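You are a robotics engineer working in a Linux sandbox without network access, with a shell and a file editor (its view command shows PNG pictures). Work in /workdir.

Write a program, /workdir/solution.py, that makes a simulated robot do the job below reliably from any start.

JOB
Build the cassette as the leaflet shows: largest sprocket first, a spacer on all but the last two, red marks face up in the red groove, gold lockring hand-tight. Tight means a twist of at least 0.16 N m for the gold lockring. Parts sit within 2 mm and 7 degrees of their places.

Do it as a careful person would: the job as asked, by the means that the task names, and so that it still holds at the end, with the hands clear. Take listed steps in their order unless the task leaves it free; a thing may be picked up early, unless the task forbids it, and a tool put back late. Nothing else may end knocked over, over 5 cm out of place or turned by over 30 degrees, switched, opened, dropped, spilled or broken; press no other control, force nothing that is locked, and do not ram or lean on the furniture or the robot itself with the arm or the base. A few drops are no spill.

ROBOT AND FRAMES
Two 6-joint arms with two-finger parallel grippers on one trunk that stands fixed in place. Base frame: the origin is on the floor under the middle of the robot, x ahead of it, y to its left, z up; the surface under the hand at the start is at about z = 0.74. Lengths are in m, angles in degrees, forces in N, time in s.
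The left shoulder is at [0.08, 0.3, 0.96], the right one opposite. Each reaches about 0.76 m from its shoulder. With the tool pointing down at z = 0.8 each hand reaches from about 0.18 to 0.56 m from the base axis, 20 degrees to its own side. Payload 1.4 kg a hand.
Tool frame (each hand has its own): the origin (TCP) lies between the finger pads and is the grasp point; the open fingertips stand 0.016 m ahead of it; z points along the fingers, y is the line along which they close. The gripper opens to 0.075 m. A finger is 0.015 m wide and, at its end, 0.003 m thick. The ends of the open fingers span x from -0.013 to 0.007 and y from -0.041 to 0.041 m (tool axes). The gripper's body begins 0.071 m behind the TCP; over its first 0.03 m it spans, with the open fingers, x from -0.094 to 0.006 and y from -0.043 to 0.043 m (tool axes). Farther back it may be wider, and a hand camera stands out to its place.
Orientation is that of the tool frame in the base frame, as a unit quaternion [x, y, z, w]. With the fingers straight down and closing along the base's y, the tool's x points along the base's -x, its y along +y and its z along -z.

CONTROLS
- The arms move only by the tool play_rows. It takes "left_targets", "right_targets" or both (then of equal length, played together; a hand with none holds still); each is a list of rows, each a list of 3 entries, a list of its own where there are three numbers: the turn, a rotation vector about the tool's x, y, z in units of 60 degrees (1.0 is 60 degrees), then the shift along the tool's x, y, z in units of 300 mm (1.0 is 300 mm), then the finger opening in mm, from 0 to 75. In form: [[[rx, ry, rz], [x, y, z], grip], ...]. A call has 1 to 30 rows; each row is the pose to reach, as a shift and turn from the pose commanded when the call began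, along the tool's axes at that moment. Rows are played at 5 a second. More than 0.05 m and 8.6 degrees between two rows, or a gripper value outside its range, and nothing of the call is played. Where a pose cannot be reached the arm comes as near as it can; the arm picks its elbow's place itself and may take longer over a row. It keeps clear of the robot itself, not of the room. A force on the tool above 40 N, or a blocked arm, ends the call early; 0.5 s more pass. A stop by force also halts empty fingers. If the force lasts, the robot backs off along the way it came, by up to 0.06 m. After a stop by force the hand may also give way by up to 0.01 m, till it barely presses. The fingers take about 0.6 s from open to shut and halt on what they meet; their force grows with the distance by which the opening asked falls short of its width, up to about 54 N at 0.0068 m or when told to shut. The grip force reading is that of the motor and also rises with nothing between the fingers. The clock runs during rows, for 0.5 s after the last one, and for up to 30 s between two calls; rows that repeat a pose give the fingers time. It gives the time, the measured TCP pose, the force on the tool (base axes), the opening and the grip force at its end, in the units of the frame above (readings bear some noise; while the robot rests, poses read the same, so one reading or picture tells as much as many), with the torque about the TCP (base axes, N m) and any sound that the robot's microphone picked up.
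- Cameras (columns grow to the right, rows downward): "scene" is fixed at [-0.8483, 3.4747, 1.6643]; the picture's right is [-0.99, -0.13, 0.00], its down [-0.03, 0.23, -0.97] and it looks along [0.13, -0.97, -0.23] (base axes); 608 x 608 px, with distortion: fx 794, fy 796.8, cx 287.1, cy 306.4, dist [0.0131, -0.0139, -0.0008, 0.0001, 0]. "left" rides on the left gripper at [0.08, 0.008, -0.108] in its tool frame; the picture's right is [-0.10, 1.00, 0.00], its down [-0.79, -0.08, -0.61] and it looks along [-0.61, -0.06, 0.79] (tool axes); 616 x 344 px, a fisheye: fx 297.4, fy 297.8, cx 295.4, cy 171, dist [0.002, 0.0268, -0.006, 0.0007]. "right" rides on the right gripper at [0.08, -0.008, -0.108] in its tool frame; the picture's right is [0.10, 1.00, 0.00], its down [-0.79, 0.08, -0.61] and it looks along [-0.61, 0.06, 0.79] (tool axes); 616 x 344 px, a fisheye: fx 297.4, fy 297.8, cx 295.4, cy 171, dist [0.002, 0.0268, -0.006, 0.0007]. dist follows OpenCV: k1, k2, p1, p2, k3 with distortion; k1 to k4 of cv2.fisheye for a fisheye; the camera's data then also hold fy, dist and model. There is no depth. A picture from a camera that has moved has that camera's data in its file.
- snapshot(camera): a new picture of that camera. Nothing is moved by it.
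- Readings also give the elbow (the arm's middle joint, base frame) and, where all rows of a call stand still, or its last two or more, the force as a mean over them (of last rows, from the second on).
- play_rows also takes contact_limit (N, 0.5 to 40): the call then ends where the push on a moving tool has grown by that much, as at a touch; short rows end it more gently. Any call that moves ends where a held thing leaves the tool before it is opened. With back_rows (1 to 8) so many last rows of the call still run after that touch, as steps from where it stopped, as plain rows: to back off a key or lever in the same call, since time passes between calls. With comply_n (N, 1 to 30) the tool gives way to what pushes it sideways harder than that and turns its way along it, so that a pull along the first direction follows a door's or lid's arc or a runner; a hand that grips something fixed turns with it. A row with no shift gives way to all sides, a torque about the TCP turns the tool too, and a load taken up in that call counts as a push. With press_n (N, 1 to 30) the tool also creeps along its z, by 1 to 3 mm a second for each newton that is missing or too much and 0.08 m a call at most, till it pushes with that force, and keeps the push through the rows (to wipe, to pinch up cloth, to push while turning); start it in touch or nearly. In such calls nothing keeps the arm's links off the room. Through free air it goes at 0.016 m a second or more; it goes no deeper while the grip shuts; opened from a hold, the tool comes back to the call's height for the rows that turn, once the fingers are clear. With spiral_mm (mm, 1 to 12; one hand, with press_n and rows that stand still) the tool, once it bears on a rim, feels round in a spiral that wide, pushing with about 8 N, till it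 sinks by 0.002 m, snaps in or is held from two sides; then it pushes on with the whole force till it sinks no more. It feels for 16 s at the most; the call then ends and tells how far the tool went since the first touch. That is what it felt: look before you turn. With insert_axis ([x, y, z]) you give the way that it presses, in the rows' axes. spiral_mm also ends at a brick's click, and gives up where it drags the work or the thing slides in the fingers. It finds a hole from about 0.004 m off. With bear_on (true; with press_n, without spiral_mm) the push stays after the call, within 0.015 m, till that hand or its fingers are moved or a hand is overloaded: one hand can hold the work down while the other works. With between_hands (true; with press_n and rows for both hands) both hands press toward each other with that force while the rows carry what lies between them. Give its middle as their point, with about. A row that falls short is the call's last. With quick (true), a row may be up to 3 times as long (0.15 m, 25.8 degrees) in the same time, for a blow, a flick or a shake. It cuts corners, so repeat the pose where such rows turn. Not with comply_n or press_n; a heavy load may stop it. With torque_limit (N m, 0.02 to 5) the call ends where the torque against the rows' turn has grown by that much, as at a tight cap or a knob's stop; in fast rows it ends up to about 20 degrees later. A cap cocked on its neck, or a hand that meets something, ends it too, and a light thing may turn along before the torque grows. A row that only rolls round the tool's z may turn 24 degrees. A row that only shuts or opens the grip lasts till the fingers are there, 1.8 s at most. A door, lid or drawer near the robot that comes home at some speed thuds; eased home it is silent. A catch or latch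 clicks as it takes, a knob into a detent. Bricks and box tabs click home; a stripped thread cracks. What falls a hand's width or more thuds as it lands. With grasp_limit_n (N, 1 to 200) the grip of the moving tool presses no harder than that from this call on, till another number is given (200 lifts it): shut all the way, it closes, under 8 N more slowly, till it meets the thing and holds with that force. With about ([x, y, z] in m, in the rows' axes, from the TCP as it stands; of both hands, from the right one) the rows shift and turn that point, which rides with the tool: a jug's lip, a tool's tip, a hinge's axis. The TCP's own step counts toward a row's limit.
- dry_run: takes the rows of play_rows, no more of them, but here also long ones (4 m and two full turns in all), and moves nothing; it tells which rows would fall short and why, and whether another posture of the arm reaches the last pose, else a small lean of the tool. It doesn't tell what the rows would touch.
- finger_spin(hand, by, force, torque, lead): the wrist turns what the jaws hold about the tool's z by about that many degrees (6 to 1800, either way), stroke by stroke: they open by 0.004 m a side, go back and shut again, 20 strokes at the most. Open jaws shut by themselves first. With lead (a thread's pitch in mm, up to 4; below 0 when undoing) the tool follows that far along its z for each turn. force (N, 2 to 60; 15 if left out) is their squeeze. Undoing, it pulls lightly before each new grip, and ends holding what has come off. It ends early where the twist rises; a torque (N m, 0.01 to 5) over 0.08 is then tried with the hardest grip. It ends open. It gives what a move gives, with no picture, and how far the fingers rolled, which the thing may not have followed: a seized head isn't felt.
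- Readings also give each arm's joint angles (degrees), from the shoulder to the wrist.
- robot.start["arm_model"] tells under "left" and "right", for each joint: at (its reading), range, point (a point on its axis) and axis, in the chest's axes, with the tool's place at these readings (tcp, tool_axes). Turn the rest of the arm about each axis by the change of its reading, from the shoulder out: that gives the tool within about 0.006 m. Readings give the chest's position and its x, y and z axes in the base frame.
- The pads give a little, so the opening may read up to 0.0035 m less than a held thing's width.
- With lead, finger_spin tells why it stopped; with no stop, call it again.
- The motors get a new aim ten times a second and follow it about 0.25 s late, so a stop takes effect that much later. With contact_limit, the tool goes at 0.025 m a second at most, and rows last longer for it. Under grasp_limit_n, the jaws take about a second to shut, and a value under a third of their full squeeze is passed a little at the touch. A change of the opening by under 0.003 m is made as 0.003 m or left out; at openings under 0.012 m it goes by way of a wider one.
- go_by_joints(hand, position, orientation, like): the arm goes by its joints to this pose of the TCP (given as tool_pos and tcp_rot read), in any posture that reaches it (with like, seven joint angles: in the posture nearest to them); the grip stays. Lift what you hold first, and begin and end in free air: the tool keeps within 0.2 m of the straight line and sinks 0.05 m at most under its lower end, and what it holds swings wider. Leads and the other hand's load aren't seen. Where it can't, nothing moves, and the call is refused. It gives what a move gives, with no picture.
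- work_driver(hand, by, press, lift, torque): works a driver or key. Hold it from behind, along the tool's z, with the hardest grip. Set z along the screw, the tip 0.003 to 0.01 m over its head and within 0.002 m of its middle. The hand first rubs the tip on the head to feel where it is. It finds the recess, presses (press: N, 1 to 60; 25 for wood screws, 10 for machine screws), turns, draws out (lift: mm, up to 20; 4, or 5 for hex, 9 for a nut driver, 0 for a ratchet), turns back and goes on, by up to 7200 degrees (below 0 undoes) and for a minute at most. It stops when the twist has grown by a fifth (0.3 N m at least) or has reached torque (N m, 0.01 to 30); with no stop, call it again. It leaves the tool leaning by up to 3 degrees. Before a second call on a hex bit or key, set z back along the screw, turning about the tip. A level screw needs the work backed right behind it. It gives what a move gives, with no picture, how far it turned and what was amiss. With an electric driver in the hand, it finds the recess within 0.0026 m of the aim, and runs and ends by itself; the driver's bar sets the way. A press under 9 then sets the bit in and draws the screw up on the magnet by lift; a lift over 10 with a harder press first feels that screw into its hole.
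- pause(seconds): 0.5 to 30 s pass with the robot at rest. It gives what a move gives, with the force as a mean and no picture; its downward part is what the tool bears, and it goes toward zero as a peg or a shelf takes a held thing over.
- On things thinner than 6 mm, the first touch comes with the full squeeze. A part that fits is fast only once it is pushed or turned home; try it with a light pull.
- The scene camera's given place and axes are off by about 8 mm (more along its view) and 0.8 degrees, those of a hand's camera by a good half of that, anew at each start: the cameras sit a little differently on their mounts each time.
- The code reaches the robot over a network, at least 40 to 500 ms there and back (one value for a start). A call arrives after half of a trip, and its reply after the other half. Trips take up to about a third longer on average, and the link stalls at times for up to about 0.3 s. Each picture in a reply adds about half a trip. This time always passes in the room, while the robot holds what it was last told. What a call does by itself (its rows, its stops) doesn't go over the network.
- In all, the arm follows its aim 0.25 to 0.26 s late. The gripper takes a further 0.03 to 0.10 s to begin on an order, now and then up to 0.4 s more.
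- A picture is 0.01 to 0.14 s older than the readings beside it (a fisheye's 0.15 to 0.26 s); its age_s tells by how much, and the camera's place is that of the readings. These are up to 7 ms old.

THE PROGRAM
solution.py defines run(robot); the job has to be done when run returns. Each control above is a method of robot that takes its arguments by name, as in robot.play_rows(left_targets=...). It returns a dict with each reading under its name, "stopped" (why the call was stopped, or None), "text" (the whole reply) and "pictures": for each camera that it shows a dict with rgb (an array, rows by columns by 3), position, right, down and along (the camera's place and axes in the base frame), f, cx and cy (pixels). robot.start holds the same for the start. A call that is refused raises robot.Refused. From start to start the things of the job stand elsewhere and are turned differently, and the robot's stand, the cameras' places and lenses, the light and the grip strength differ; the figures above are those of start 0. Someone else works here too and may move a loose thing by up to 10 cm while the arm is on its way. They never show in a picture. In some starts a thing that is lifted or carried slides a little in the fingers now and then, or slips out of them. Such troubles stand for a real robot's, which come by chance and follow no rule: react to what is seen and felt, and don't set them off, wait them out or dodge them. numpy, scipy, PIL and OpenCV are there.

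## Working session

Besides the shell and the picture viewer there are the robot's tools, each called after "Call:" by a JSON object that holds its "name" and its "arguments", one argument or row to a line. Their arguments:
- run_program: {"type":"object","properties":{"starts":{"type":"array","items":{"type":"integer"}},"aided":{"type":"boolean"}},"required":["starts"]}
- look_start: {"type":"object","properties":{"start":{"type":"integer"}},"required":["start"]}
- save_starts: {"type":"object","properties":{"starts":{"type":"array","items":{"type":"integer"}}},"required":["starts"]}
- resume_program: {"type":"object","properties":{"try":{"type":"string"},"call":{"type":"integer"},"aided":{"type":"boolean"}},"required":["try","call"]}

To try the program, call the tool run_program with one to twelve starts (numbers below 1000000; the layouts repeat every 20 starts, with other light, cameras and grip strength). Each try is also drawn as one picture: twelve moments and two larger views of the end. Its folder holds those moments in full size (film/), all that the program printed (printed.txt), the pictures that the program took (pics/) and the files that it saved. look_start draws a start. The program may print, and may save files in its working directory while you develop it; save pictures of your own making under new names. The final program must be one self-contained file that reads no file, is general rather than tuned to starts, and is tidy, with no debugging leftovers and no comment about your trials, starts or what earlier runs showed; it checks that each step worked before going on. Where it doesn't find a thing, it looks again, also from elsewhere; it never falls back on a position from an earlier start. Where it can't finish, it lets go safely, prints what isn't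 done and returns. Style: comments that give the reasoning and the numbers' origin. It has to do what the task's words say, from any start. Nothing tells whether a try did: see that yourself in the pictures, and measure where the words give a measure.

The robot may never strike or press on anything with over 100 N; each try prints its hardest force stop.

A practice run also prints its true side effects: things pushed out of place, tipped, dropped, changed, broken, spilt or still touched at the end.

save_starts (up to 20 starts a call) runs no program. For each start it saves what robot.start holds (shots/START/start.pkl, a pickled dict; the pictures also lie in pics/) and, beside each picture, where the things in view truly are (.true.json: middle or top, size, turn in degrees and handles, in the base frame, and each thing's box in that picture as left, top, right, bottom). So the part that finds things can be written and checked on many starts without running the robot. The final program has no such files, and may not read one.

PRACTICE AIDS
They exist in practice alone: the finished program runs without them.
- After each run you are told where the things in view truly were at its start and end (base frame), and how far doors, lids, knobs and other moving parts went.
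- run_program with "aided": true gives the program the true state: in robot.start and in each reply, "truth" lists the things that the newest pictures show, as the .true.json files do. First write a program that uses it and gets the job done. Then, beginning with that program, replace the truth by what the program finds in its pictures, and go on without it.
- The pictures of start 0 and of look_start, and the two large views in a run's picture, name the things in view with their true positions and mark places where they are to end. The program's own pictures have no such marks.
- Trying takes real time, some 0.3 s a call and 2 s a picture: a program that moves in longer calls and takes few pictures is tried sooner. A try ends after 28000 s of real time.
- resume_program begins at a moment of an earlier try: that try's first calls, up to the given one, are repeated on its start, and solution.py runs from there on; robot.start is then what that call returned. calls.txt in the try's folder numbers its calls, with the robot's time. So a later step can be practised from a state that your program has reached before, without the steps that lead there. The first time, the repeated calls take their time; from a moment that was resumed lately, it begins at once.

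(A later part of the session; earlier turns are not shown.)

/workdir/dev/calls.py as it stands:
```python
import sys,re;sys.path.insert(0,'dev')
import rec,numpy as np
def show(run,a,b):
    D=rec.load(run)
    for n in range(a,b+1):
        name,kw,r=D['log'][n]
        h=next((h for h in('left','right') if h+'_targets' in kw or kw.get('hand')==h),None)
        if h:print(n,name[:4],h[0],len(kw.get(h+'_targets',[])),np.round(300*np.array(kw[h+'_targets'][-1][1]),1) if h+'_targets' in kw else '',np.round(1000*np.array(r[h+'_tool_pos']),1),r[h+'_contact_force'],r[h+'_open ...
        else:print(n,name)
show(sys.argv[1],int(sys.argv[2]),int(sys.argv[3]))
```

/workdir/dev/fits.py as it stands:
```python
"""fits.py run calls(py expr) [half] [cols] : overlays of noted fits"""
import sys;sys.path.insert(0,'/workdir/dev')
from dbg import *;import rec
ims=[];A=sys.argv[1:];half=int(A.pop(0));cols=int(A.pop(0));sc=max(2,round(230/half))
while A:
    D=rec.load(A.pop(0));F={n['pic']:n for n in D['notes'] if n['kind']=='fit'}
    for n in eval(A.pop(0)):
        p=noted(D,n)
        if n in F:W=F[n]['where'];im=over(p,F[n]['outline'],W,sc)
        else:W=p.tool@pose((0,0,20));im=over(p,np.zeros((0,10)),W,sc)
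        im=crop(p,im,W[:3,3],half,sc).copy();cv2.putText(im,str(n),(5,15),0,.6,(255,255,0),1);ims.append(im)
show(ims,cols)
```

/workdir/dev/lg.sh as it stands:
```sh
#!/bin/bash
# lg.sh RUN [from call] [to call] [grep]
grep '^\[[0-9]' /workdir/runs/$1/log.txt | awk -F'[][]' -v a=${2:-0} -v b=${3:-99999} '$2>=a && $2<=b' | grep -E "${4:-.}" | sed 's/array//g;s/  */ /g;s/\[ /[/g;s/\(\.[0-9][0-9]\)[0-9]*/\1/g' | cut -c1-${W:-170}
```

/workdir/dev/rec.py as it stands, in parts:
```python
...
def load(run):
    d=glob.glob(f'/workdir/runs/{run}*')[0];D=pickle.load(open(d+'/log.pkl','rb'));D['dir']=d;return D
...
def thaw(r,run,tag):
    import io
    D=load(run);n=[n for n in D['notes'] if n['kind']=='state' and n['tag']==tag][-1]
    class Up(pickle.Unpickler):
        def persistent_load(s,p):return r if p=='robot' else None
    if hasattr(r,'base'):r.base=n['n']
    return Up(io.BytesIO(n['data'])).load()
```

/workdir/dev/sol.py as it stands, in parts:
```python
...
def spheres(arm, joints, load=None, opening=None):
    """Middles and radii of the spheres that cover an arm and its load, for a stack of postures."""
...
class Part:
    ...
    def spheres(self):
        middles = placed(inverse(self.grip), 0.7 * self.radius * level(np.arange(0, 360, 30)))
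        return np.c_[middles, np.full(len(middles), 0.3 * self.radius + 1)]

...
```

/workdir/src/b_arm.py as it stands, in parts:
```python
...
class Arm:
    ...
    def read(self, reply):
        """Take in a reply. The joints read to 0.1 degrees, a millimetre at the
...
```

View /workdir/view/a.png

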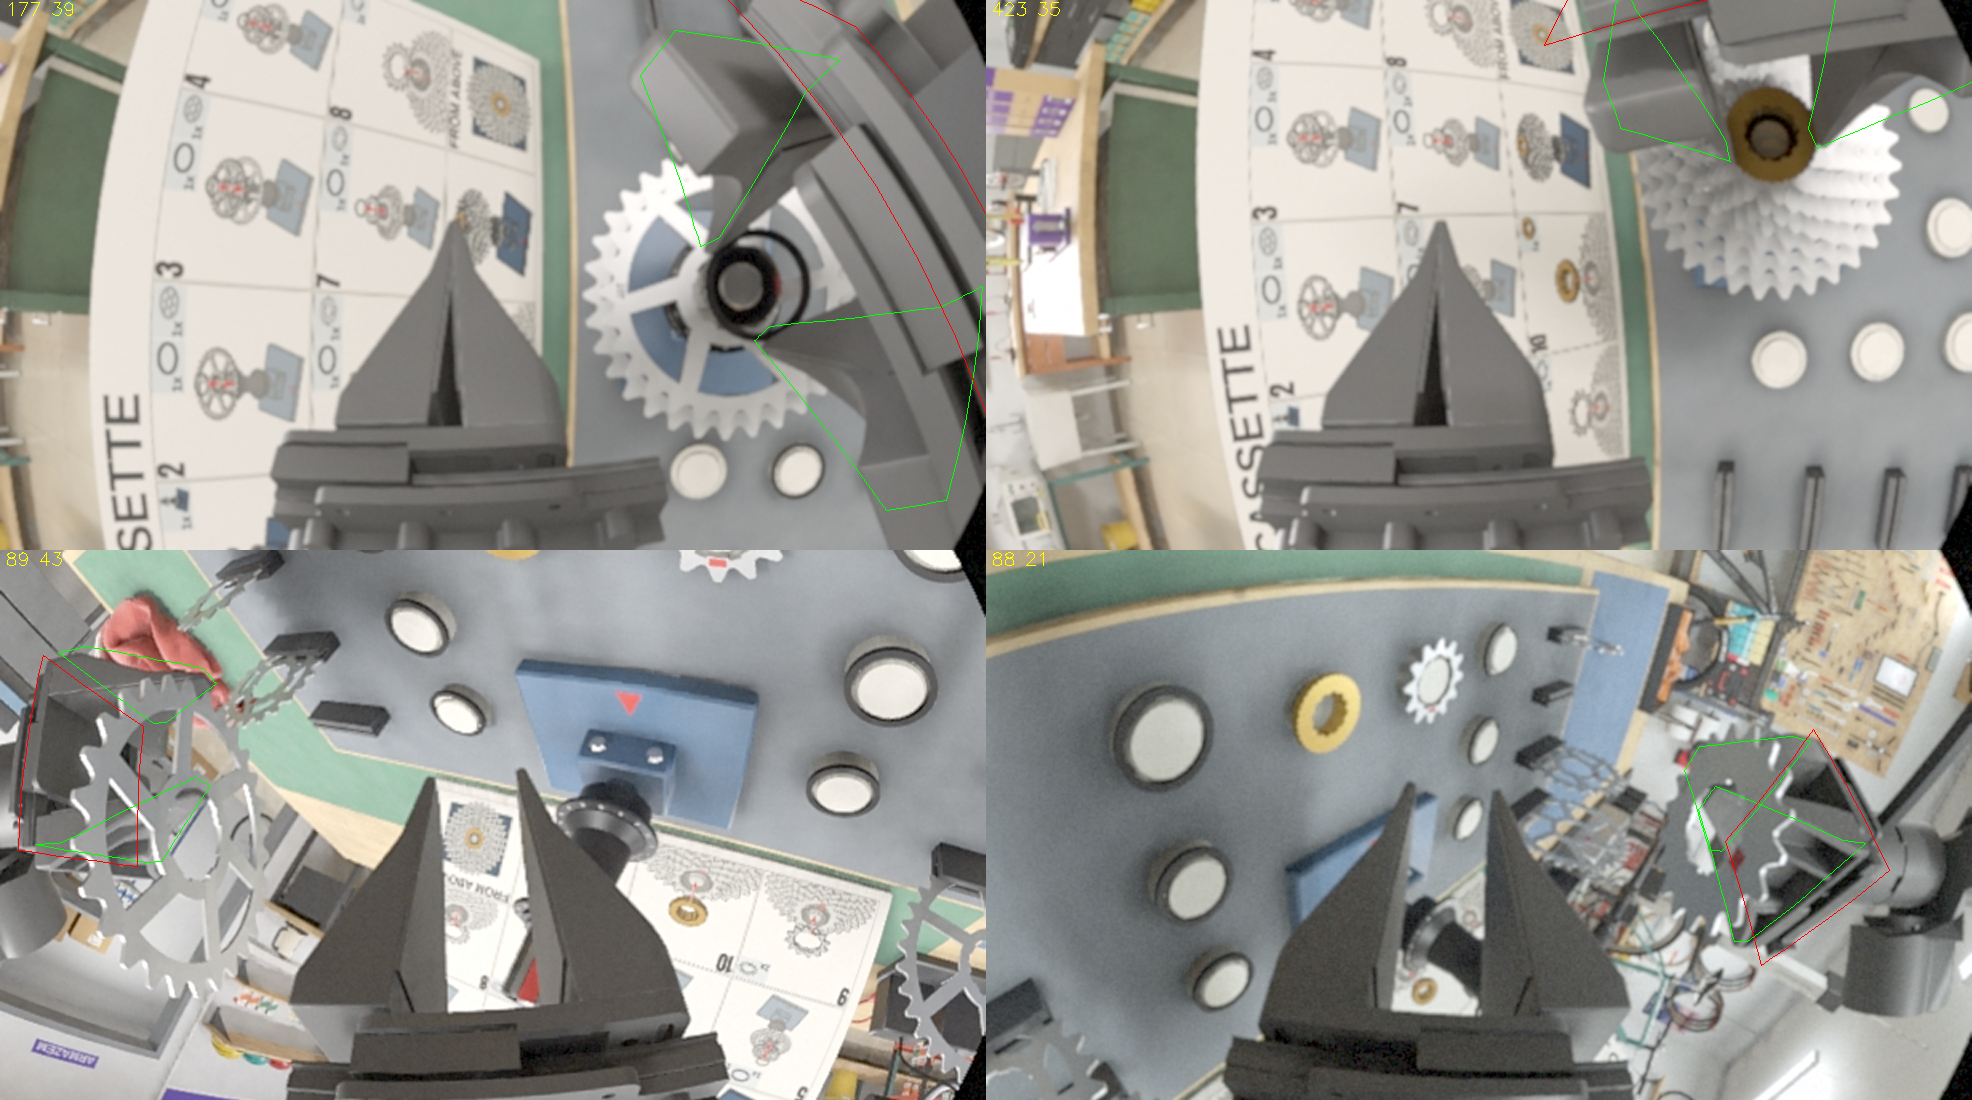

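```bash
cd /workdir; W=150 dev/lg.sh 031_start81 275 432 | grep -v "route\|STATE"; python dev/calls.py 031_start81 289 296
```

```text
[275] down -13.1 aim -19.6 -19.6 [-0.1 0.4 0.2] [0.06 0.02 -0.19]
[279] SEATED 21-tooth sprocket [-0.39 -0.28 0.36 0.28 0.24 0.13] 0.76 [('twenty-one-t', [0.0, 0.0, -20.0], 90.0, 0)]
[281] peg [4.65 -0.31 0.06 0.04 0.07 0. ] 1.0
[285] at pick [0.22 0.28 0. 0.02 -0.07 -0. ]
[286] gripped 39.5 13.4 [0.5 0.38 0.13 0.12 -0.11 0.02]
[287] lifted 39.5 13.4 18.75 [-0.3 -1. -0.5]
[289] firm 38.9 49.2
[289] watch [14.64 49.86 44.66 56.01 58.65 97.6 ] 12 188
[291] see_hub [2.84 1.65 -1.72 0.95 -0.07 0.56] 0.7 0.91 1.5
[293] NEWKEY right hand out of reach, approached as far as the arm can row 2 (row 2: the arm would meet the other arm; short by 0.00 m and 0.0 degrees
[293] TROUBLE the right hand was stopped: out of reach None
[294] watch [13.56 53.93 39.74 58.36 54.26 96.88] 15 187
[296] see_hub [2.23 0.7 2.06 -0.44 -0.04 -0.09] 0.54 0.56 0.9
[302] refind 13 12.7 6 [1.22 -1.33 0. 0. 0. 0. ]
[302] watch [13.22 50.18 45.64 57.21 56.87 100.81] 16 188
[305] see_hub [0.73 2.31 0.18 0.15 0.22 0.28] 0.47 0.5 4.4
[311] refind 13 12.7 5 [-0.24 -0.13 0. 0. 0. 0. ]
[313] refind 17 16.2 6 [0.46 0.34 0. 0. 0. 0. ]
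[313] watch [13.58 46. 50.98 53.94 61.67 102.23] 14 189
[315] see_hub [-0.52 1.72 1.13 0.09 0.68 0.61] 0.62 0.47 1.9
[321] refind 15 14.6 6 [-0.6 -0.12 0. 0. 0. 0. ]
[321] TROUBLE the hub wasn't seen None
[323] watch [12.9 45.27 49.56 51.93 60.11 103.13] 15 210
[325] see_hub [-0.18 1.56 -0.07 0.51 0.31 0.33] 0.6 0.59 3.2
[331] refind 14 13.7 7 [0.58 0.04 0. 0. 0. 0. ]
[331] watch [12.33 50.89 40.43 53.37 52.15 94.98] 14 215
[334] see_hub [0.43 1.74 -0.26 0.18 0.14 0.48] 0.58 0.59 2.3
[340] refind 14 13.6 6 [-0.61 0.2 0. 0. 0. 0. ]
[340] watch [12.59 48.78 40.79 56.39 55.27 97.75] 13 225
[342] see_hub [1.1 -0.15 -0.16 -0.04 0.61 0.35] 0.48 0.59 2.9
[348] refind 14 13.7 6 [0.18 -0.41 0. 0. 0. 0. ]
[348] TROUBLE the hub wasn't seen None
[356] scan [532.53 -209.32 749.9 ] 0 271
[358] spotted 0.64 [-0.09 0.03 1. 475.27 -194.57 750.03]
[358] scan [475.27 -194.57 750.03] 4 159
[360] close 0.6 [-0.22 -0.15 0.96 475.06 -194.05 750.19] None
[361] pick_up 81 29 13 right True False 1.0 4 True [0.39 0.25 -0.89] 78
[363] approach 0.34 [2.65 -1.59 -1.11 3.84 13.17 3.13]
[368] taken 0.0 4.4 39.3 [2.17 1.63 7.42 0.71 -0.26 0.12]
[368] TROUBLE the spacer isn't in the fingers None
[370] scan [532.53 -209.32 749.9 ] 0 268
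[372] spotted 0.6 [-0.1 0.01 0.99 476.17 -195.86 749.39]
[372] scan [476.17 -195.86 749.39] 2 186
[374] close 0.67 [-0.05 0. 1. 474.25 -194.78 746.29] None
[375] pick_up 96 32 15 right True False 1.0 4 True [0. 0. -1.] 90
[377] approach 0.66 [4.97 1.28 0.56 -0.32 1.44 0.03]
[382] taken 3.6 4.4 51.5 [1.68 1.02 2.89 0.14 -0.26 0.06]
[388] scan [532.53 -209.32 749.9 ] 1 270
[390] spotted 0.89 [0.04 -0.01 1. 492.92 -150.33 750.01]
[390] scan [492.92 -150.33 750.01] 2 178
[392] close 0.61 [0.16 0.02 0.99 492.75 -149.92 747.56] None
[393] pick_up 181 44 9 left True True 1.0 42 True [0.71 0.03 -0.71] 45
[395] approach 0.61 [1.63 -1.83 11.81 3.28 5.61 -0.1 ]
[404] taken 33.30 42.0 0.1 [0.36 -0.91 2.29 -0.8 -0.59 -0.06]
[404] TROUBLE the spacer isn't in the fingers None
[406] scan [532.53 -209.32 749.9 ] 1 272
[408] spotted 0.91 [0.03 -0.02 1. 494.5 -152.87 750.24]
[408] scan [494.5 -152.87 750.24] 2 166
[410] close 0.61 [0.01 -0.08 1. 491.31 -151. 746.52] None
[411] pick_up 177 44 10 left True True 1.0 42 True [0.71 0.02 -0.71] 45
[413] approach 0.73 [5.16 -1.95 8.85 -0.46 0.12 -0. ]
[415] TROUBLE the left hand can't reach [490. -154. 777.] None
[417] scan [532.53 -209.32 749.9 ] 1 271
[419] spotted 0.9 [0.01 -0.01 1. 493.4 -151.95 749.97]
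[419] scan [493.4 -151.95 749.97] 2 154
[421] close 0.69 [-0.05 -0.03 1. 494.01 -151.2 746.11] None
[422] pick_up 172 41 9 left True True 1.0 42 True [0.37 -0.6 -0.71] 45
[424] approach 0.82 [5.97 -2.66 7.06 2.43 1.81 0.02]
[430] taken 33.30 42.0 1.0 [2.89 -4.25 4.22 -1.48 -0.96 -0.25]
[430] TROUBLE the spacer isn't in the fingers None
289 play r 6 [-18.1  -1.2 -20.9] [ 419.7 -108.2  814.4] [0.2, 0.5, -0.9] 0.0389 [ 32  20   0 131 -12 101   9]
290 play l 7 [-31.4  13.6 -13.1] [ 581.2   34.8 1000. ] [2.4, -1.5, 0.6] 0.0 [15 51  0 44 57 58 97]
291 snapshot
292 play r 14 [-173.3   86.1  -25.3] [497.8  11.  952.1] [-1.3, -0.4, -0.8] 0.0389 [37 32  0 78 28 96  4]
293 play r 8 [12.   2.5 15.7] [498.2  11.3 951.3] [-0.9, 0.0, -0.5] 0.0389 [37 32  0 78 28 96  4]
294 play l 21 [-189.7  206.2 -256.3] [ 392.1  363.8 1008.8] [-0.2, 0.9, 0.2] 0.0 [-16 -17   0 122  29  75 -14]
295 play l 20 [-138.8 -313.8  165.8] [ 586.7   38.3 1003.1] [0.5, -0.3, 0.8] 0.0 [14 54  0 40 58 55 97]
296 snapshot
```

```bash
cd /workdir; for r in 031_start82 031_start87 031_start84; do echo == $r; W=130 dev/lg.sh $r 0 9999 "pick_up|approach|taken|TROUBLE|hand_over" | grep -v "came down" | head -14; done; for s in 67 68 69 70 71 72 73 74 75 76 77 78; do W=130 dev/lg.sh 030_start$s 0 9999 "taken .* (42.0|4.4) " | sed "s/^/$s /"; done
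```

```text
== 031_start82
[130] TROUBLE the 32-tooth sprocket isn't seen in the fingers ('TRUE', [520.0, -32.0, 919.0], 91.0, 5)
[139] NEWKEY right hand out of reach, approached as far as the arm can row 3 (row 3: the arm would meet the other arm; short by 0.
[140] NEWKEY right hand out of reach, approached as far as the arm can row 1 (row 1: the arm would meet the other arm; short by 0.
[141] NEWKEY right hand out of reach, approached as far as the arm can row 1 (row 1: the arm would meet the other arm; short by 0.
[141] TROUBLE the right hand was stopped on its way: the other arm is too near ('TRUE', [519.0, -32.0, 932.0], 91.0, 6)
[142] NEWKEY right hand out of reach, approached as far as the arm can row 1 (row 1: the arm would meet the other arm; short by 0.
[151] NEWKEY right hand out of reach, approached as far as the arm can row 3 (row 3: the arm would meet the other arm; short by 0.
[152] NEWKEY right hand out of reach, approached as far as the arm can row 1 (row 1: the arm would meet the other arm; short by 0.
[153] NEWKEY right hand out of reach, approached as far as the arm can row 1 (row 1: the arm would meet the other arm; short by 0.
[153] TROUBLE the right hand was stopped on its way: the other arm is too near ('TRUE', [519.0, -33.0, 932.0], 91.0, 6)
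[154] NEWKEY right hand out of reach, approached as far as the arm can row 1 (row 1: the arm would meet the other arm; short by 0.
[167] pick_up 47 29 9 left True False -1.0 53 False [0.06 -0.07 -1. ] 78
[169] approach 0.75 [0.29 -0.4 -1.75 0.03 0.23 0.01]
[174] taken 0.0 53.1 39.2 [-0.07 -7.35 2.37 -1.05 -0.42 -0.34]
== 031_start87
[446] TROUBLE the right hand was stopped: stopped in row 15 (right hand): the force on the tool passed its limit at 40 N (the read
[644] TROUBLE the spacer isn't in the fingers None
== 031_start84
[548] TROUBLE the spacer lies where no hand can take it None
69 [170] taken 32.80 42.0 0.0 [9.19 3.79 6.58 0.66 -2.34 -0.03]
69 [201] taken 32.4 42.0 0.0 [9.63 1.77 5.86 0.54 -2.31 0.16]
69 [223] taken 31.6 42.0 0.0 [6.59 2.94 4.8 0.09 -1.62 -0.17]
72 [150] taken 38.9 42.0 41.4 [3.15 0.46 0.53 0.07 -0.86 -0.62]
74 [151] taken 38.9 42.0 32.1 [0.16 0.09 2.73 -0.2 0.09 0.06]
74 [159] taken 41.8 42.0 48.7 [-0.81 -0.03 -1.53 -0.19 0.15 0.06]
74 [169] taken 41.6 42.0 46.5 [-0.18 -1.15 -0.09 -0.12 -0.2 0.19]
74 [210] taken 41.8 42.0 47.2 [1.46 0.41 -3.88 -0.22 -0.23 0.29]
77 [139] taken 38.80 42.0 50.5 [-1.11 0.58 -1.6 0.19 -0.37 0.15]
```

```bash
cd /workdir; cat > dev/cuts.py <<'E'
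"""arm-arm gaps (true / as read) at cuts and the tightest passes"""
import sys,glob;sys.path[:0]=['/workdir/dev']
import rec,sol;from sol import *
class R:pass
rows=[]
for d in sorted(glob.glob('runs/030_start*')+glob.glob('runs/031_start*')):
    run=d.split('/')[1];D=rec.load(run);b,_=rec.thaw(R(),run,[n['tag'] for n in D['notes'] if n['kind']=='state'][0]);A=list(b.arms.values())
    for n,(name,kw,r) in enumerate(D['log']):
        if name!='play_rows':continue
        for a in A:a.read(r)
        cut='meet the other arm' in r['text']
        S=[spheres(a,a.joints-a.offset,None,0) for a in A];T=[spheres(a,a.joints,None,0) for a in A]
        g=[norm(X[0][0][-BULKY:,None]-X[1][0][-BULKY:],axis=-1)-X[0][1][-BULKY:,None]-X[1][1][-BULKY:] for X in(S,T)]
        if g[0].min()<60 or cut:rows.append((cut,run,n,round(g[0].min()),round(g[1].min()),tuple(int(v) for v in np.unravel_index(g[0].argmin(),g[0].shape)),g[0]))
pickle=__import__('pickle');pickle.dump(rows,open('/tmp/cuts.pkl','wb'))
for r in rows:
    if r[0]:print(r[1:6])
ok=[r for r in rows if not r[0]];print(len(ok),np.percentile([r[3] for r in ok],[0,1,5,20,50]),np.percentile([r[4] for r in ok],[0,1,5,20,50]))
print([r[3:6] for r in sorted(ok,key=lambda r:r[3])[:40:3]])
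E
python dev/cuts.py
```

```text
('030_start68', 109, -12, -6, (2, 7))
('030_start68', 110, -27, -8, (2, 2))
('030_start68', 111, -28, -8, (2, 2))
('030_start68', 112, -19, -11, (2, 2))
('030_start68', 113, -19, -11, (2, 2))
('030_start73', 126, -27, -7, (1, 3))
('030_start73', 127, -24, -5, (3, 3))
('030_start73', 128, -24, -5, (3, 3))
('030_start73', 129, -25, -6, (3, 3))
('030_start73', 158, 35, 37, (1, 16))
('030_start73', 160, 35, 37, (1, 16))
('030_start73', 162, 36, 38, (1, 16))
('030_start73', 171, 34, 37, (1, 16))
('030_start73', 172, 34, 37, (1, 16))
('030_start73', 173, 34, 37, (1, 16))
('030_start75', 115, -4, 1, (2, 0))
('030_start75', 116, -4, 1, (2, 0))
('030_start75', 117, -4, 1, (2, 0))
('031_start81', 208, 24, 31, (0, 2))
('031_start81', 293, 29, 30, (8, 16))
('031_start82', 139, -22, -10, (16, 0))
('031_start82', 140, -22, -10, (16, 0))
('031_start82', 141, -22, -10, (16, 0))
('031_start82', 142, -22, -10, (16, 0))
('031_start82', 151, -22, -9, (16, 0))
('031_start82', 152, -22, -9, (16, 0))
('031_start82', 153, -22, -9, (16, 0))
('031_start82', 154, -22, -9, (16, 0))
('031_start85', 262, 27, 19, (16, 16))
('031_start85', 264, 26, 18, (16, 16))
('031_start85', 266, 26, 18, (16, 16))
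649 [-13.  12.  18.  29.  40.] [ 2. 13. 28. 33. 41.]
[(-13, 2, (16, 0)), (9, 30, (3, 8)), (12, 30, (2, 8)), (12, 42, (16, 8)), (13, 33, (3, 8)), (16, 28, (16, 13)), (16, 13, (16, 16)), (17, 13, (16, 16)), (17, 13, (16, 16)), (17, 27, (3, 8)), (18, 30, (16, 13)), (18, 28, (3, 8)), (20, 47, (16, 8)), (20, 47, (16, 8))]
```

```bash
cd /workdir; W=170 dev/lg.sh 031_start82 112 200 | grep -v "NEWKEY"; python dev/calls.py 031_start82 126 143;  python dev/fits.py 75 4 031_start82 "[127,130]"
```

```text
[115] smallest [4.64 1.71 2.85 -0.12 0.07 0.83] 0.86
[115] mark at 18.3 0.0
[115] STATE done0
[117] mark [0.79 4.02 0. ]
[120] at pick [0.93 -0.04 -1.21 -0.03 0.2 0.11] 0.0
[121] gripped 1.5 51.2 [2.31 0.03 -2.16 -0.06 -0.13 0.12]
[122] lifted 0.7 [1.6 -1. -0.1] 18.49
[123] watch [16.31 41.84 51.53 54.65 68.15 98.82] 0 213
[125] see_hub [3.23 0.93 -1.58 -0.68 -0.69 0.52] 0.71 1.0 1.9
[125] yaw -0.76
[125] route 3 340 259 [16.76 22.86 0.24]
[130] held [10.29 0.62 6.88 -0.77 1.46 11.36] 0.22 kin [10.12 0.7 0.27 -1.22 1.16 11.25] [-0.6 1.1 -0.3]
[130] TROUBLE the 32-tooth sprocket isn't seen in the fingers ('TRUE', [520.0, -32.0, 919.0], 91.0, 5)
[132] STATE t132
[132] watch [16.99 40.45 60.17 40.73 65.19 100.21] 2 199
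[134] see_hub [3.34 1.21 -0.89 0.12 -0.02 -0.05] 0.65 0.56 -0.4
[134] route 2 130 127 [48.19 46.62 999. ]
[141] TROUBLE the right hand was stopped on its way: the other arm is too near ('TRUE', [519.0, -32.0, 932.0], 91.0, 6)
[143] STATE t143
[143] watch [15.93 45.44 46.82 51.05 68.72 92.73] 2 202
[146] see_hub [4.19 0.45 0.08 -0.11 -0.21 0.09] 0.74 0.59 -0.7
[146] route 2 133 132 [38.71 40.26 999. ]
[153] TROUBLE the right hand was stopped on its way: the other arm is too near ('TRUE', [519.0, -33.0, 932.0], 91.0, 6)
[155] STATE t155
[155] route 2 231 219 [13.6 214.5 25.8]
[158] STOPPED stopped in row 5 (left hand): the held thing left the tool; the commanded pose is now the measured one time: 362.9
[162] scan [528.82 44.32 748.93] 1 267
[164] spotted 0.7 [0.15 0.08 0.99 527.68 91.89 764.26]
[164] scan [527.68 91.89 764.26] 1 241
[166] close 0.83 [0.14 0.08 0.99 527.69 93.53 763.75] ('TRUE', [523.0, 105.0, 764.0], -99.0, 171)
[167] pick_up 47 29 9 left True False -1.0 53 False [0.06 -0.07 -1. ] 78
[169] approach 0.75 [0.29 -0.4 -1.75 0.03 0.23 0.01]
[174] taken 0.0 53.1 39.2 [-0.07 -7.35 2.37 -1.05 -0.42 -0.34]
[174] TROUBLE the 32-tooth sprocket isn't in the fingers ('TRUE', [523.0, 105.0, 764.0], -99.0, 171)
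[176] STATE t176
[176] scan [528.82 44.32 748.93] 0 267
[178] spotted 0.81 [0.1 0.14 0.99 516.35 98.29 764.48]
[178] scan [516.35 98.29 764.48] 1 238
[180] close 0.73 [0.1 0.14 0.99 516.49 100.01 764.29] ('TRUE', [512.0, 111.0, 764.0], -104.0, 170)
[181] pick_up 59 29 8 left True False -1.0 53 False [-0.1 -0.14 -0.99] 90
[183] approach 0.75 [1.94 -2.95 -0.17 -0.39 -0.07 -0.06]
[187] taken 49.2 53.1 51.0 [1.7 -1.09 0.22 -0.1 -0.7 -0.03]
[188] meeting 1 12 698 -24.73
[188] route 3 112 90 [-1.74 180.56 34.99]
[189] hand_over left True False 1.0 0 [-0.28 -0.73 -0.62 378.43 -127.35 920.58] [-0.28 -0.73 -0.62] [0.65 0.33 -0.68]
[192] approach 0.65 [-3.47 0.47 -4.65 1.35 3.18 2.38]
[192] mark at 20.1 -0.4
[195] taken 1.1 1.8 51.1 [-1.74 0.9 0.61 -0.11 0.42 0.08]
[198] watch [23.29 45.99 42.78 65.59 76.06 114.56] 1 226
[200] see_hub [2.44 3.57 1.33 0.22 0.51 0.13] 0.63 0.91 2.4
[200] route 3 265 198 [12.28 35.79 1.91]
126 play l 30 [153.6  50.   -2.4] [479.7  64.2 918.3] [-0.1, -1.4, -0.2] 0.0007 [ 45  25   0 119 -25 147  23]
127 play l 30 [  1.9 -72.4 -58.4] [444.8 -19.2 939.1] [-0.5, 0.4, -0.2] 0.0007 [ 59  44   0 113 -65 150 -84]
128 play l 5 [-15.   -3.3   2.6] [447.7 -33.3 935.4] [-0.3, 1.1, -0.5] 0.0007 [ 60  46   0 111 -64 149 -92]
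129 play l 6 [ -4.6 -13.4   1.2] [448.8 -37.3 921.9] [-0.6, 1.1, -0.3] 0.0007 [ 60  49   0 109 -66 149 -92]
130 snapshot
131 play l 9 [ 4.3 17.  -1. ] [448.8 -36.5 935. ] [0.3, -0.6, -0.9] 0.0007 [ 60  46   0 110 -62 149 -92]
132 play r 19 [-228.6 -202.5 -215.2] [ 388.7 -367.9 1008.3] [1.2, -0.3, 0.8] 0.0 [-17 -17   0 122  30  76 -11]
133 play r 18 [-133.   342.2  141.4] [ 581.4  -27.6 1021.5] [-1.6, -0.8, -0.4] 0.0 [ 17  40   0  60  40  66 100]
134 snapshot
135 play r 21 [-122.8 -302.8 -167.6] [ 308.5 -247.2  915.4] [0.7, 0.1, 0.0] 0.0 [ 11 -11   0 130  42  92  12]
136 snapshot
137 play r 7 [-13.8  93.4   7.7] [ 324.  -154.9  916.3] [-0.4, -1.3, -0.2] 0.0 [ 30   0   0 119  45 104  49]
138 snapshot
139 play r 7 [ 4.  22.  11.7] [ 327.1 -143.9  910.3] [0.3, -0.1, 0.7] 0.0 [ 33   4   0 116  46 106  43]
140 play r 5 [ 0.1 11.4  6.1] [ 327.1 -143.8  910.3] [-0.6, -0.5, -0.3] 0.0 [ 33   4   0 116  46 106  43]
141 play r 5 [ 0.1 11.3  6.1] [ 327.1 -143.8  910.3] [-0.6, -0.3, -1.2] 0.0 [ 33   4   0 116  46 106  43]
142 play r 14 [ -0.2   1.2 -45.2] [ 327.2 -143.8  910.3] [0.0, -0.5, 0.2] 0.0 [ 33   4   0 116  46 106  43]
143 play r 11 [-131.5 -211.1  -49.3] [ 389.3 -366.8 1010.4] [0.4, 0.7, 0.4] 0.0 [-16 -17   0 122  30  77 -11]Traceback (most recent call last):
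  File "/workdir/dev/fits.py", line 8, in <module>
    p=noted(D,n)
  File "/workdir/dev/dbg.py", line 39, in noted
    N=[x for x in D['notes'] if x['kind']=='look' and x['n']==n][0];d=rec.reply(D,n)['pictures'][N['h']];p=Picture.__new__(Picture)
      ~~~~~~~~~~~~~~~~~~~~~~~~~~~~~~~~~~~~~~~~~~~~~~~~~~~~~~~~~~^^^
IndexError: list index out of range
```

```bash
cd /workdir; python dev/fits.py 130 2 031_start82 "[130,134]" && echo ok; grep -h "lifted" runs/031_start*/log.txt runs/025_start*/log.txt | awk '$3<3{printf "%s ", substr($3,1,3)}' | tr ' ' '\n' | sort | uniq -c | tr '\n' ' '
```

```text
ok
      1 0.7       1 0.8       7 0.9      24 1.0      19 1.1      20 1.2       8 1.3      24 1.4       6 1.5       2 1.6 
```

View /workdir/view/a.png

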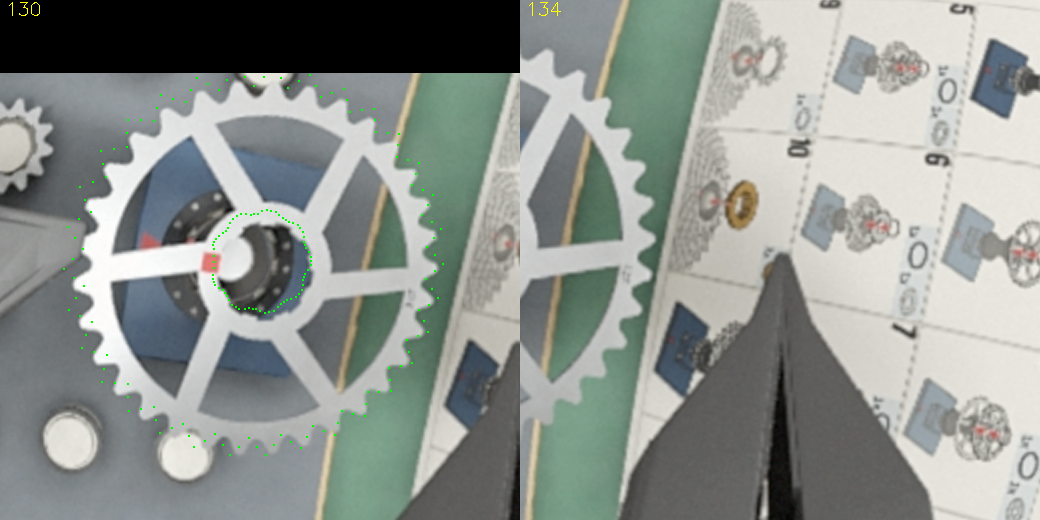

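```bash
cd /workdir; W=120 dev/lg.sh 031_start83 400 999 | grep -v "route\|twist\|NEWKEY" | sed 's/stopped in row.*hand): //; s/; the commanded.*//; s/{.name.*centre/ /' | awk 'NR<=75'
```

```text
[401] see_hub [0.21 0.21 -1.13 0.85 0.62 0.01] 0.46 0.91 3.7
[404] held [1.79 -1.47 6.32 -2.05 1.78 0.01] 0.53 kin [1.68 -1. 1.02 -2.03 1.51 0.05] [0.3 -0.1 1.2]
[407] held [0.5 0.56 0.02 1.09 -1.23 0.1 ] 0.67 kin [-1.32 0.66 -0.6 -0.28 -0.63 -0.02] [0.8 2.2 1.9]
[407] height [1.94 0.19 0.65]
[411] stroke True 119 35.1 [0.07 0. 0. ] [1.11 2.3 -6.41 -0.1 0.3 -0.39]
[412] pulled [0.07 0.23 1.2 0.29 1.1 -0.74] [-0.8 -2.5 -6. ]
[418] touch [7.07 1.01 3.7 0.75 -1.96 -0.18] [0.4 -0.1 1.4] [-6.7 -1.31 -8.78 -0.92 1.65 0.14]
[423] regrip 37.8 [-0.18 -0.08 0.13 -0.07 -0.08 -0.07]
[425] stroke True 118 37.8 [0.04 -0.04 0.01] [2.96 1.87 -4.63 -0.2 -0.38 -0.44]
[431] regrip 37.1 [1.23 -0.08 0.52 0.02 -0.49 -0.15]
[433] stroke True 119 36.7 [0.17 -0.03 -0.01] [1.67 1.8 -5.12 0.11 -0.08 0.03]
[439] regrip 36.5 [0.69 0.01 0.75 -0.08 -0.32 -0.1 ]
[441] stroke True 118 35.5 [0.07 0.02 0. ] [2.69 1.5 -5.23 -0.23 -0.25 -0.15]
[448] regrip 37.8 [0.51 0.74 -0.3 -0.12 -0.42 -0.04]
[450] stroke True 118 37.8 [0.1 -0.02 0.03] [2.17 1.69 -4.23 -0.08 -0.33 -0.18]
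[456] regrip 37.1 [0.97 0.52 -0.32 0.19 -0.29 -0.26]
[458] stroke True 118 37.1 [0.02 0.02 0.01] [1.87 1.9 -4.24 -0.14 -0.26 -0.5 ]
[465] regrip 36.2 [0.81 -0.8 0.78 -0.13 -0.33 -0.05]
[467] stroke True 118 35.3 [0.33 -0.25 0.04] [4.06 0.25 -4.96 -0.01 -0.54 -0.22]
[475] regrip 43.9 [-2.49 0.03 -0.43 0.15 1.46 -0.92]
[480] regrip 36.90 [0.18 0.01 0.17 0.27 -0.02 -0.63]
[482] stroke True 117 35.1 [0.23 -0.05 0.13] [4.49 0.18 -4.31 -0.43 -0.67 -0.56]
[488] regrip 37.6 [0.89 0.13 0.52 0.22 -0.36 -0.3 ]
[490] stroke True 118 37.6 [0.11 -0.05 0.07] [1.96 1.48 -5.41 -0.17 -0.34 0.03]
[497] regrip 37.3 [0.28 0.31 1.23 0.2 -0.49 0.18]
[499] stroke True 119 37.1 [0.15 -0.04 0.05] [2.48 1.37 -6.07 -0.03 -0.29 -0.15]
[506] regrip 34.9 [0.78 -0.28 1.15 0.48 0.25 -1.17]
[508] stroke True 117 34.9 [0.13 0.02 0.04] [2.48 1.69 -6.04 -0.48 -0.06 -0.43]
[514] regrip 38.0 [0.81 2.78 2. 0.83 -0.73 0.18]
[516] stroke True 119 38.0 [0.06 -0.03 0.04] [0.08 2.31 -6.68 0.1 -0.08 -0.03]
[522] regrip 35.1 [1.33 1.79 2.33 0.91 -0.46 -0.15]
[524] stroke True 119 35.1 [0.08 -0.05 0.02] [0.16 2.5 -6.73 0.09 0.04 0.05]
[531] regrip 37.8 [0.83 2.6 2.37 0.78 -0.38 -0.05]
[533] stroke True 118 37.8 [-0.06 0.06 0.02] [0.41 2.42 -6.91 -0.08 0.38 -0.55]
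[541] regrip 51.8 [0.17 0.62 0.57 0.09 -0.35 0.07]
[547] regrip 52.2 [-0.05 0.49 -1.02 -0.01 -0.21 -0.01]
[554] regrip 52.2 [-0.23 0.21 -0.96 0.02 0.1 -0.17]
[561] regrip 52.2 [0.47 -0.13 -0.69 -0.11 0.05 0.13]
[563] TROUBLE the lockring's flange isn't in the fingers
[572] refind 15 10.4 5 [-0.18 0.84 0. 0. 0. -0.08]
[574] refind 21 15.1 6 [0.15 0.14 0. 0. 0. -0.08]
[577] lockring [-1.51 1.95 -0.16 0.26 -0.2 0. ] 0.79
[579] touch [2.16 -0.66 3.14 0.19 -0.4 -0.12] [0.6 -0.6 2. ] [-2.32 2.94 -13. -0.06 0.72 0.37]
[586] regrip 35.8 [0.98 1.36 -1.49 0.18 -0.08 -0.22]
[588] stroke True 120 35.5 [0.03 -0.05 0.03] [-2.27 3.59 -3.01 0.23 0.26 0.2 ]
[596] regrip 34.9 [0.14 -0.13 0.11 -0.05 -0.54 -0.08]
[598] stroke True 119 34.9 [-0.01 -0.03 0.05] [-0.34 2.54 -4.81 0.28 0.12 -0.47]
[604] regrip 37.6 [0.52 0.04 -1. -0.1 -0.15 -0.06]
[605] STOPPED the held thing left the tool
[605] stroke False 71 0.0 [0.01 0.03 0. ] [0. 0. 0. 0. 0. 0.]
[611] touch [0.53 1.05 2.18 0.38 -0.53 0.06] [1.4 0.1 3.1] [0.86 -0.71 -6.12 -0.28 0.15 -0.28]
[613] descent 0.36  ': [0.50, -0.03, 0.91], 'size': [0.03, 0.03, 0.01], 'yaw': 100.0, 't
[616] regrip 35.1 [1.14 -0.35 0.13 -0.27 -0.14 0.02]
[625] regrip 35.1 [0.66 -1.22 0.19 -0.33 -0.28 -0.52]
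[626] STOPPED the held thing left the tool
[626] stroke False 26 0.0 [-0.03 -0.02 -0.01] [0. 0. 0. 0. 0. 0.]
[631] touch [0.26 0.27 2.14 0.24 -0.17 -0.09] [1.5 -0.4 4.1] [1.2 0.24 -5.76 -0.06 -0.41 -0.11]
[633] descent 0.39  ': [0.50, -0.03, 0.91], 'size': [0.03, 0.03, 0.01], 'yaw': 100.0, 't
[636] regrip 35.1 [0.51 0.34 0.59 0.01 -0.1 -0.09]
[645] regrip 35.1 [0.63 -0.05 0.72 0.01 -0.41 -0.08]
[646] STOPPED the held thing left the tool
[646] stroke False 26 0.0 [0. -0.01 -0.01] [0. 0. 0. 0. 0. 0.]
[651] touch [0.03 0.85 2.26 0.46 -0.37 0.14] [0.6 -0.2 3.1] [0.94 -1.75 -6.21 -0.22 -0.17 -0.16]
[653] descent 0.27  ': [0.50, -0.03, 0.91], 'size': [0.03, 0.03, 0.01], 'yaw': 100.0, 't
[656] regrip 35.1 [0.42 0.46 0.66 -0.11 -0.14 -0.01]
[667] regrip 35.8 [1.27 -0.13 -1.18 -0.27 -0.08 0.02]
[668] STOPPED the held thing left the tool
[668] stroke False 28 0.0 [0.02 0.03 0.06] [0. 0. 0. 0. 0. 0.]
[673] touch [0.02 1.28 2.3 0.41 -0.39 -0.19] [1.4 -0.4 3.6] [1.05 -0.86 -6.25 -0.31 -0.04 0.07]
[675] descent 0.24  ': [0.50, -0.03, 0.91], 'size': [0.03, 0.03, 0.01], 'yaw': 100.0, 't
[678] regrip 35.8 [1.04 -0.25 -1.09 -0.16 -0.24 0.11]
[689] regrip 35.1 [0.22 -0.37 1.13 0.19 -0.18 0. ]
[690] STOPPED the held thing left the tool
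[690] stroke False 26 0.0 [0.08 -0.07 0.02] [0. 0. 0. 0. 0. 0.]
[695] touch [0.63 0.58 2.24 0.26 -0.76 -0.31] [0.1 0.9 1.1] [0.04 -0.56 -5.23 -0.15 0.09 0.09]
```

```bash
cd /workdir; W=150 dev/lg.sh 031_start87 436 450; python dev/calls.py 031_start87 442 448; W=150 dev/lg.sh 031_start87 630 650;  W=150 dev/lg.sh 031_start86 715 770 | grep -v shift
```

```text
[436] SEATED spacer 0.3 [('cassette spa', [0.0, 0.0, -32.0], -97.0, 0)]
[436] STATE done2
[438] mark [2.58 -6.72 0. ]
[444] at pick [0.33 -1.47 0.98 -0.29 -0.01 -0.17] 0.0
[445] gripped 1.2 56.1 [0.79 -1.05 0.66 -0.31 -0.1 -0.2 ]
[446] NEWKEY stops so far 1, the hardest at 40 N
[446] STOPPED stopped in row 15 (right hand): the force on the tool passed its limit at 40 N (the readings are from after the stop); the commanded pos
[446] TROUBLE the right hand was stopped: stopped in row 15 (right hand): the force on the tool passed its limit at 40 N (the readings are from after 
[447] NEWKEY stops so far 1, the hardest at 40 N
[448] NEWKEY stops so far 1, the hardest at 40 N
[449] NEWKEY stops so far 1, the hardest at 40 N
[450] NEWKEY stops so far 1, the hardest at 40 N
[450] STATE t450
442 play r 12 [ 0.3  2.4 -4.2] [ 520.4 -280.5  877.7] [0.3, 0.1, 0.3] 0.0239 [-3 43  0 69 66 90 91]
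443 play r 10 [-0.7 -1.3  3.6] [ 518.4 -281.3  872.2] [0.5, -0.1, 0.8] 0.0239 [-3 43  0 70 65 90 92]
444 play r 10 [ 0.2  0.8 -1.8] [ 519.5 -282.6  875. ] [1.2, 0.7, 0.1] 0.0239 [-3 43  0 70 66 90 92]
445 play r 6 [ 0. -0.  0.] [ 520.  -282.2  874.7] [0.8, -0.8, 0.6] 0.0012 [-3 43  0 70 66 90 92]
446 play r 18 [  0.9   3.1 -25.4] [ 521.6 -280.6  889.7] [2.6, -0.1, 0.4] 0.0 [-3 43  0 67 69 90 92]
447 play l 15 [  96.2  306.1 -196.2] [ 396.6  377.4 1004.7] [1.1, 0.5, 0.9] 0.0515 [-18 -15   0 122  27  77 -10]
448 go_b r 0  [ 521.3 -280.9  889.3] [-0.4, -0.7, 0.3] 0.0 [-3 43  0 67 69 90 92]
[630] NEWKEY stops so far 1, the hardest at 40 N
[631] NEWKEY stops so far 1, the hardest at 40 N
[632] SEATED 18-tooth sprocket [-0.55 0.08 -0.85 0.65 -0.42 0.12] 0.92 [('eighteen-too', [0.0, 0.0, -15.0], 90.0, 0)]
[632] STATE done9
[633] NEWKEY stops so far 1, the hardest at 40 N
[634] peg [-7.69 0.19 5.06 -0.28 -0.4 0. ] 0.88
[635] NEWKEY stops so far 1, the hardest at 40 N
[636] NEWKEY stops so far 1, the hardest at 40 N
[637] NEWKEY stops so far 1, the hardest at 40 N
[638] NEWKEY stops so far 1, the hardest at 40 N
[639] NEWKEY stops so far 1, the hardest at 40 N
[640] NEWKEY stops so far 1, the hardest at 40 N
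[640] at pick [-0.64 0.75 -0.66 -0.01 0.47 -0.07]
[641] NEWKEY stops so far 1, the hardest at 40 N
[641] gripped 38.4 0.0 [-0.72 0.67 -0.65 0.03 0.44 -0.07]
[642] NEWKEY stops so far 1, the hardest at 40 N
[642] lifted 38.4 0.0 17.84 [0.9 -0.9 -1.4]
[643] NEWKEY stops so far 1, the hardest at 40 N
[644] NEWKEY stops so far 1, the hardest at 40 N
[644] firm 33.5 0.1
[644] TROUBLE the spacer isn't in the fingers None
[645] NEWKEY stops so far 1, the hardest at 40 N
[646] NEWKEY stops so far 1, the hardest at 40 N
[646] STATE t646
[647] NEWKEY stops so far 1, the hardest at 40 N
[649] NEWKEY stops so far 1, the hardest at 40 N
[716] refind 23 13.2 2 [-17.64 28.57 0. 0. 0. 45. ]
[718] refind 26 14.1 2 [-17.62 28.76 0. 0. 0. 45. ]
[720] refind 30 16.9 4 [-3.66 -1.74 0. 0. 0. -1. ]
[722] refind 34 19.5 4 [-3.22 -1.79 0. 0. 0. -1. ]
[724] refind 38 22.4 4 [-3.22 -1.97 0. 0. 0. -1. ]
[724] route 2 76 73 [35.3 362.57 999. ]
[726] refind 41 24.3 4 [-3.09 -1.94 0. 0. 0. -1. ]
[728] refind 44 26.1 4 [-2.9 -1.97 0. 0. 0. -1. ]
[728] route 2 143 142 [44.27 281.15 999. ]
[730] refind 47 27.1 4 [-2.9 -1.94 0. 0. 0. -1. ]
[730] route 2 195 194 [32.35 251.39 999. ]
[733] refind 48 27.1 4 [-2.9 -1.94 0. 0. 0. -1. ]
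[733] route 2 81 76 [26.95 159.59 999. ]
[735] refind 52 29.0 4 [-2.99 -2.07 0. 0. 0. -1. ]
[737] TROUBLE the board wasn't found again
[743] refind 12 8.4 5 [-2.56 -0.91 0. 0. 0. 0. ]
[745] refind 14 9.3 5 [-2.36 -0.77 0. 0. 0. 0. ]
[747] refind 16 10.3 5 [-2.39 -0.96 0. 0. 0. 0. ]
[747] route 2 74 73 [31.35 365.09 999. ]
[749] refind 19 12.2 5 [-2.16 -0.81 0. 0. 0. 0. ]
[751] refind 21 13.1 5 [-2.02 -0.84 0. 0. 0. 0. ]
[751] route 2 145 142 [30.29 279.8 999. ]
[753] refind 24 15.0 5 [-1.83 -0.73 0. 0. 0. 0. ]
[753] route 2 204 194 [33.15 257.52 999. ]
[756] refind 25 15.0 5 [-1.83 -0.73 0. 0. 0. 0. ]
[756] route 3 89 77 [26.95 167.2 999. ]
[758] refind 28 15.9 5 [-1.99 -0.91 0. 0. 0. 0. ]
[762] refind 31 17.7 6 [-2.15 -1.01 0. 0. 0. 0. ]
```

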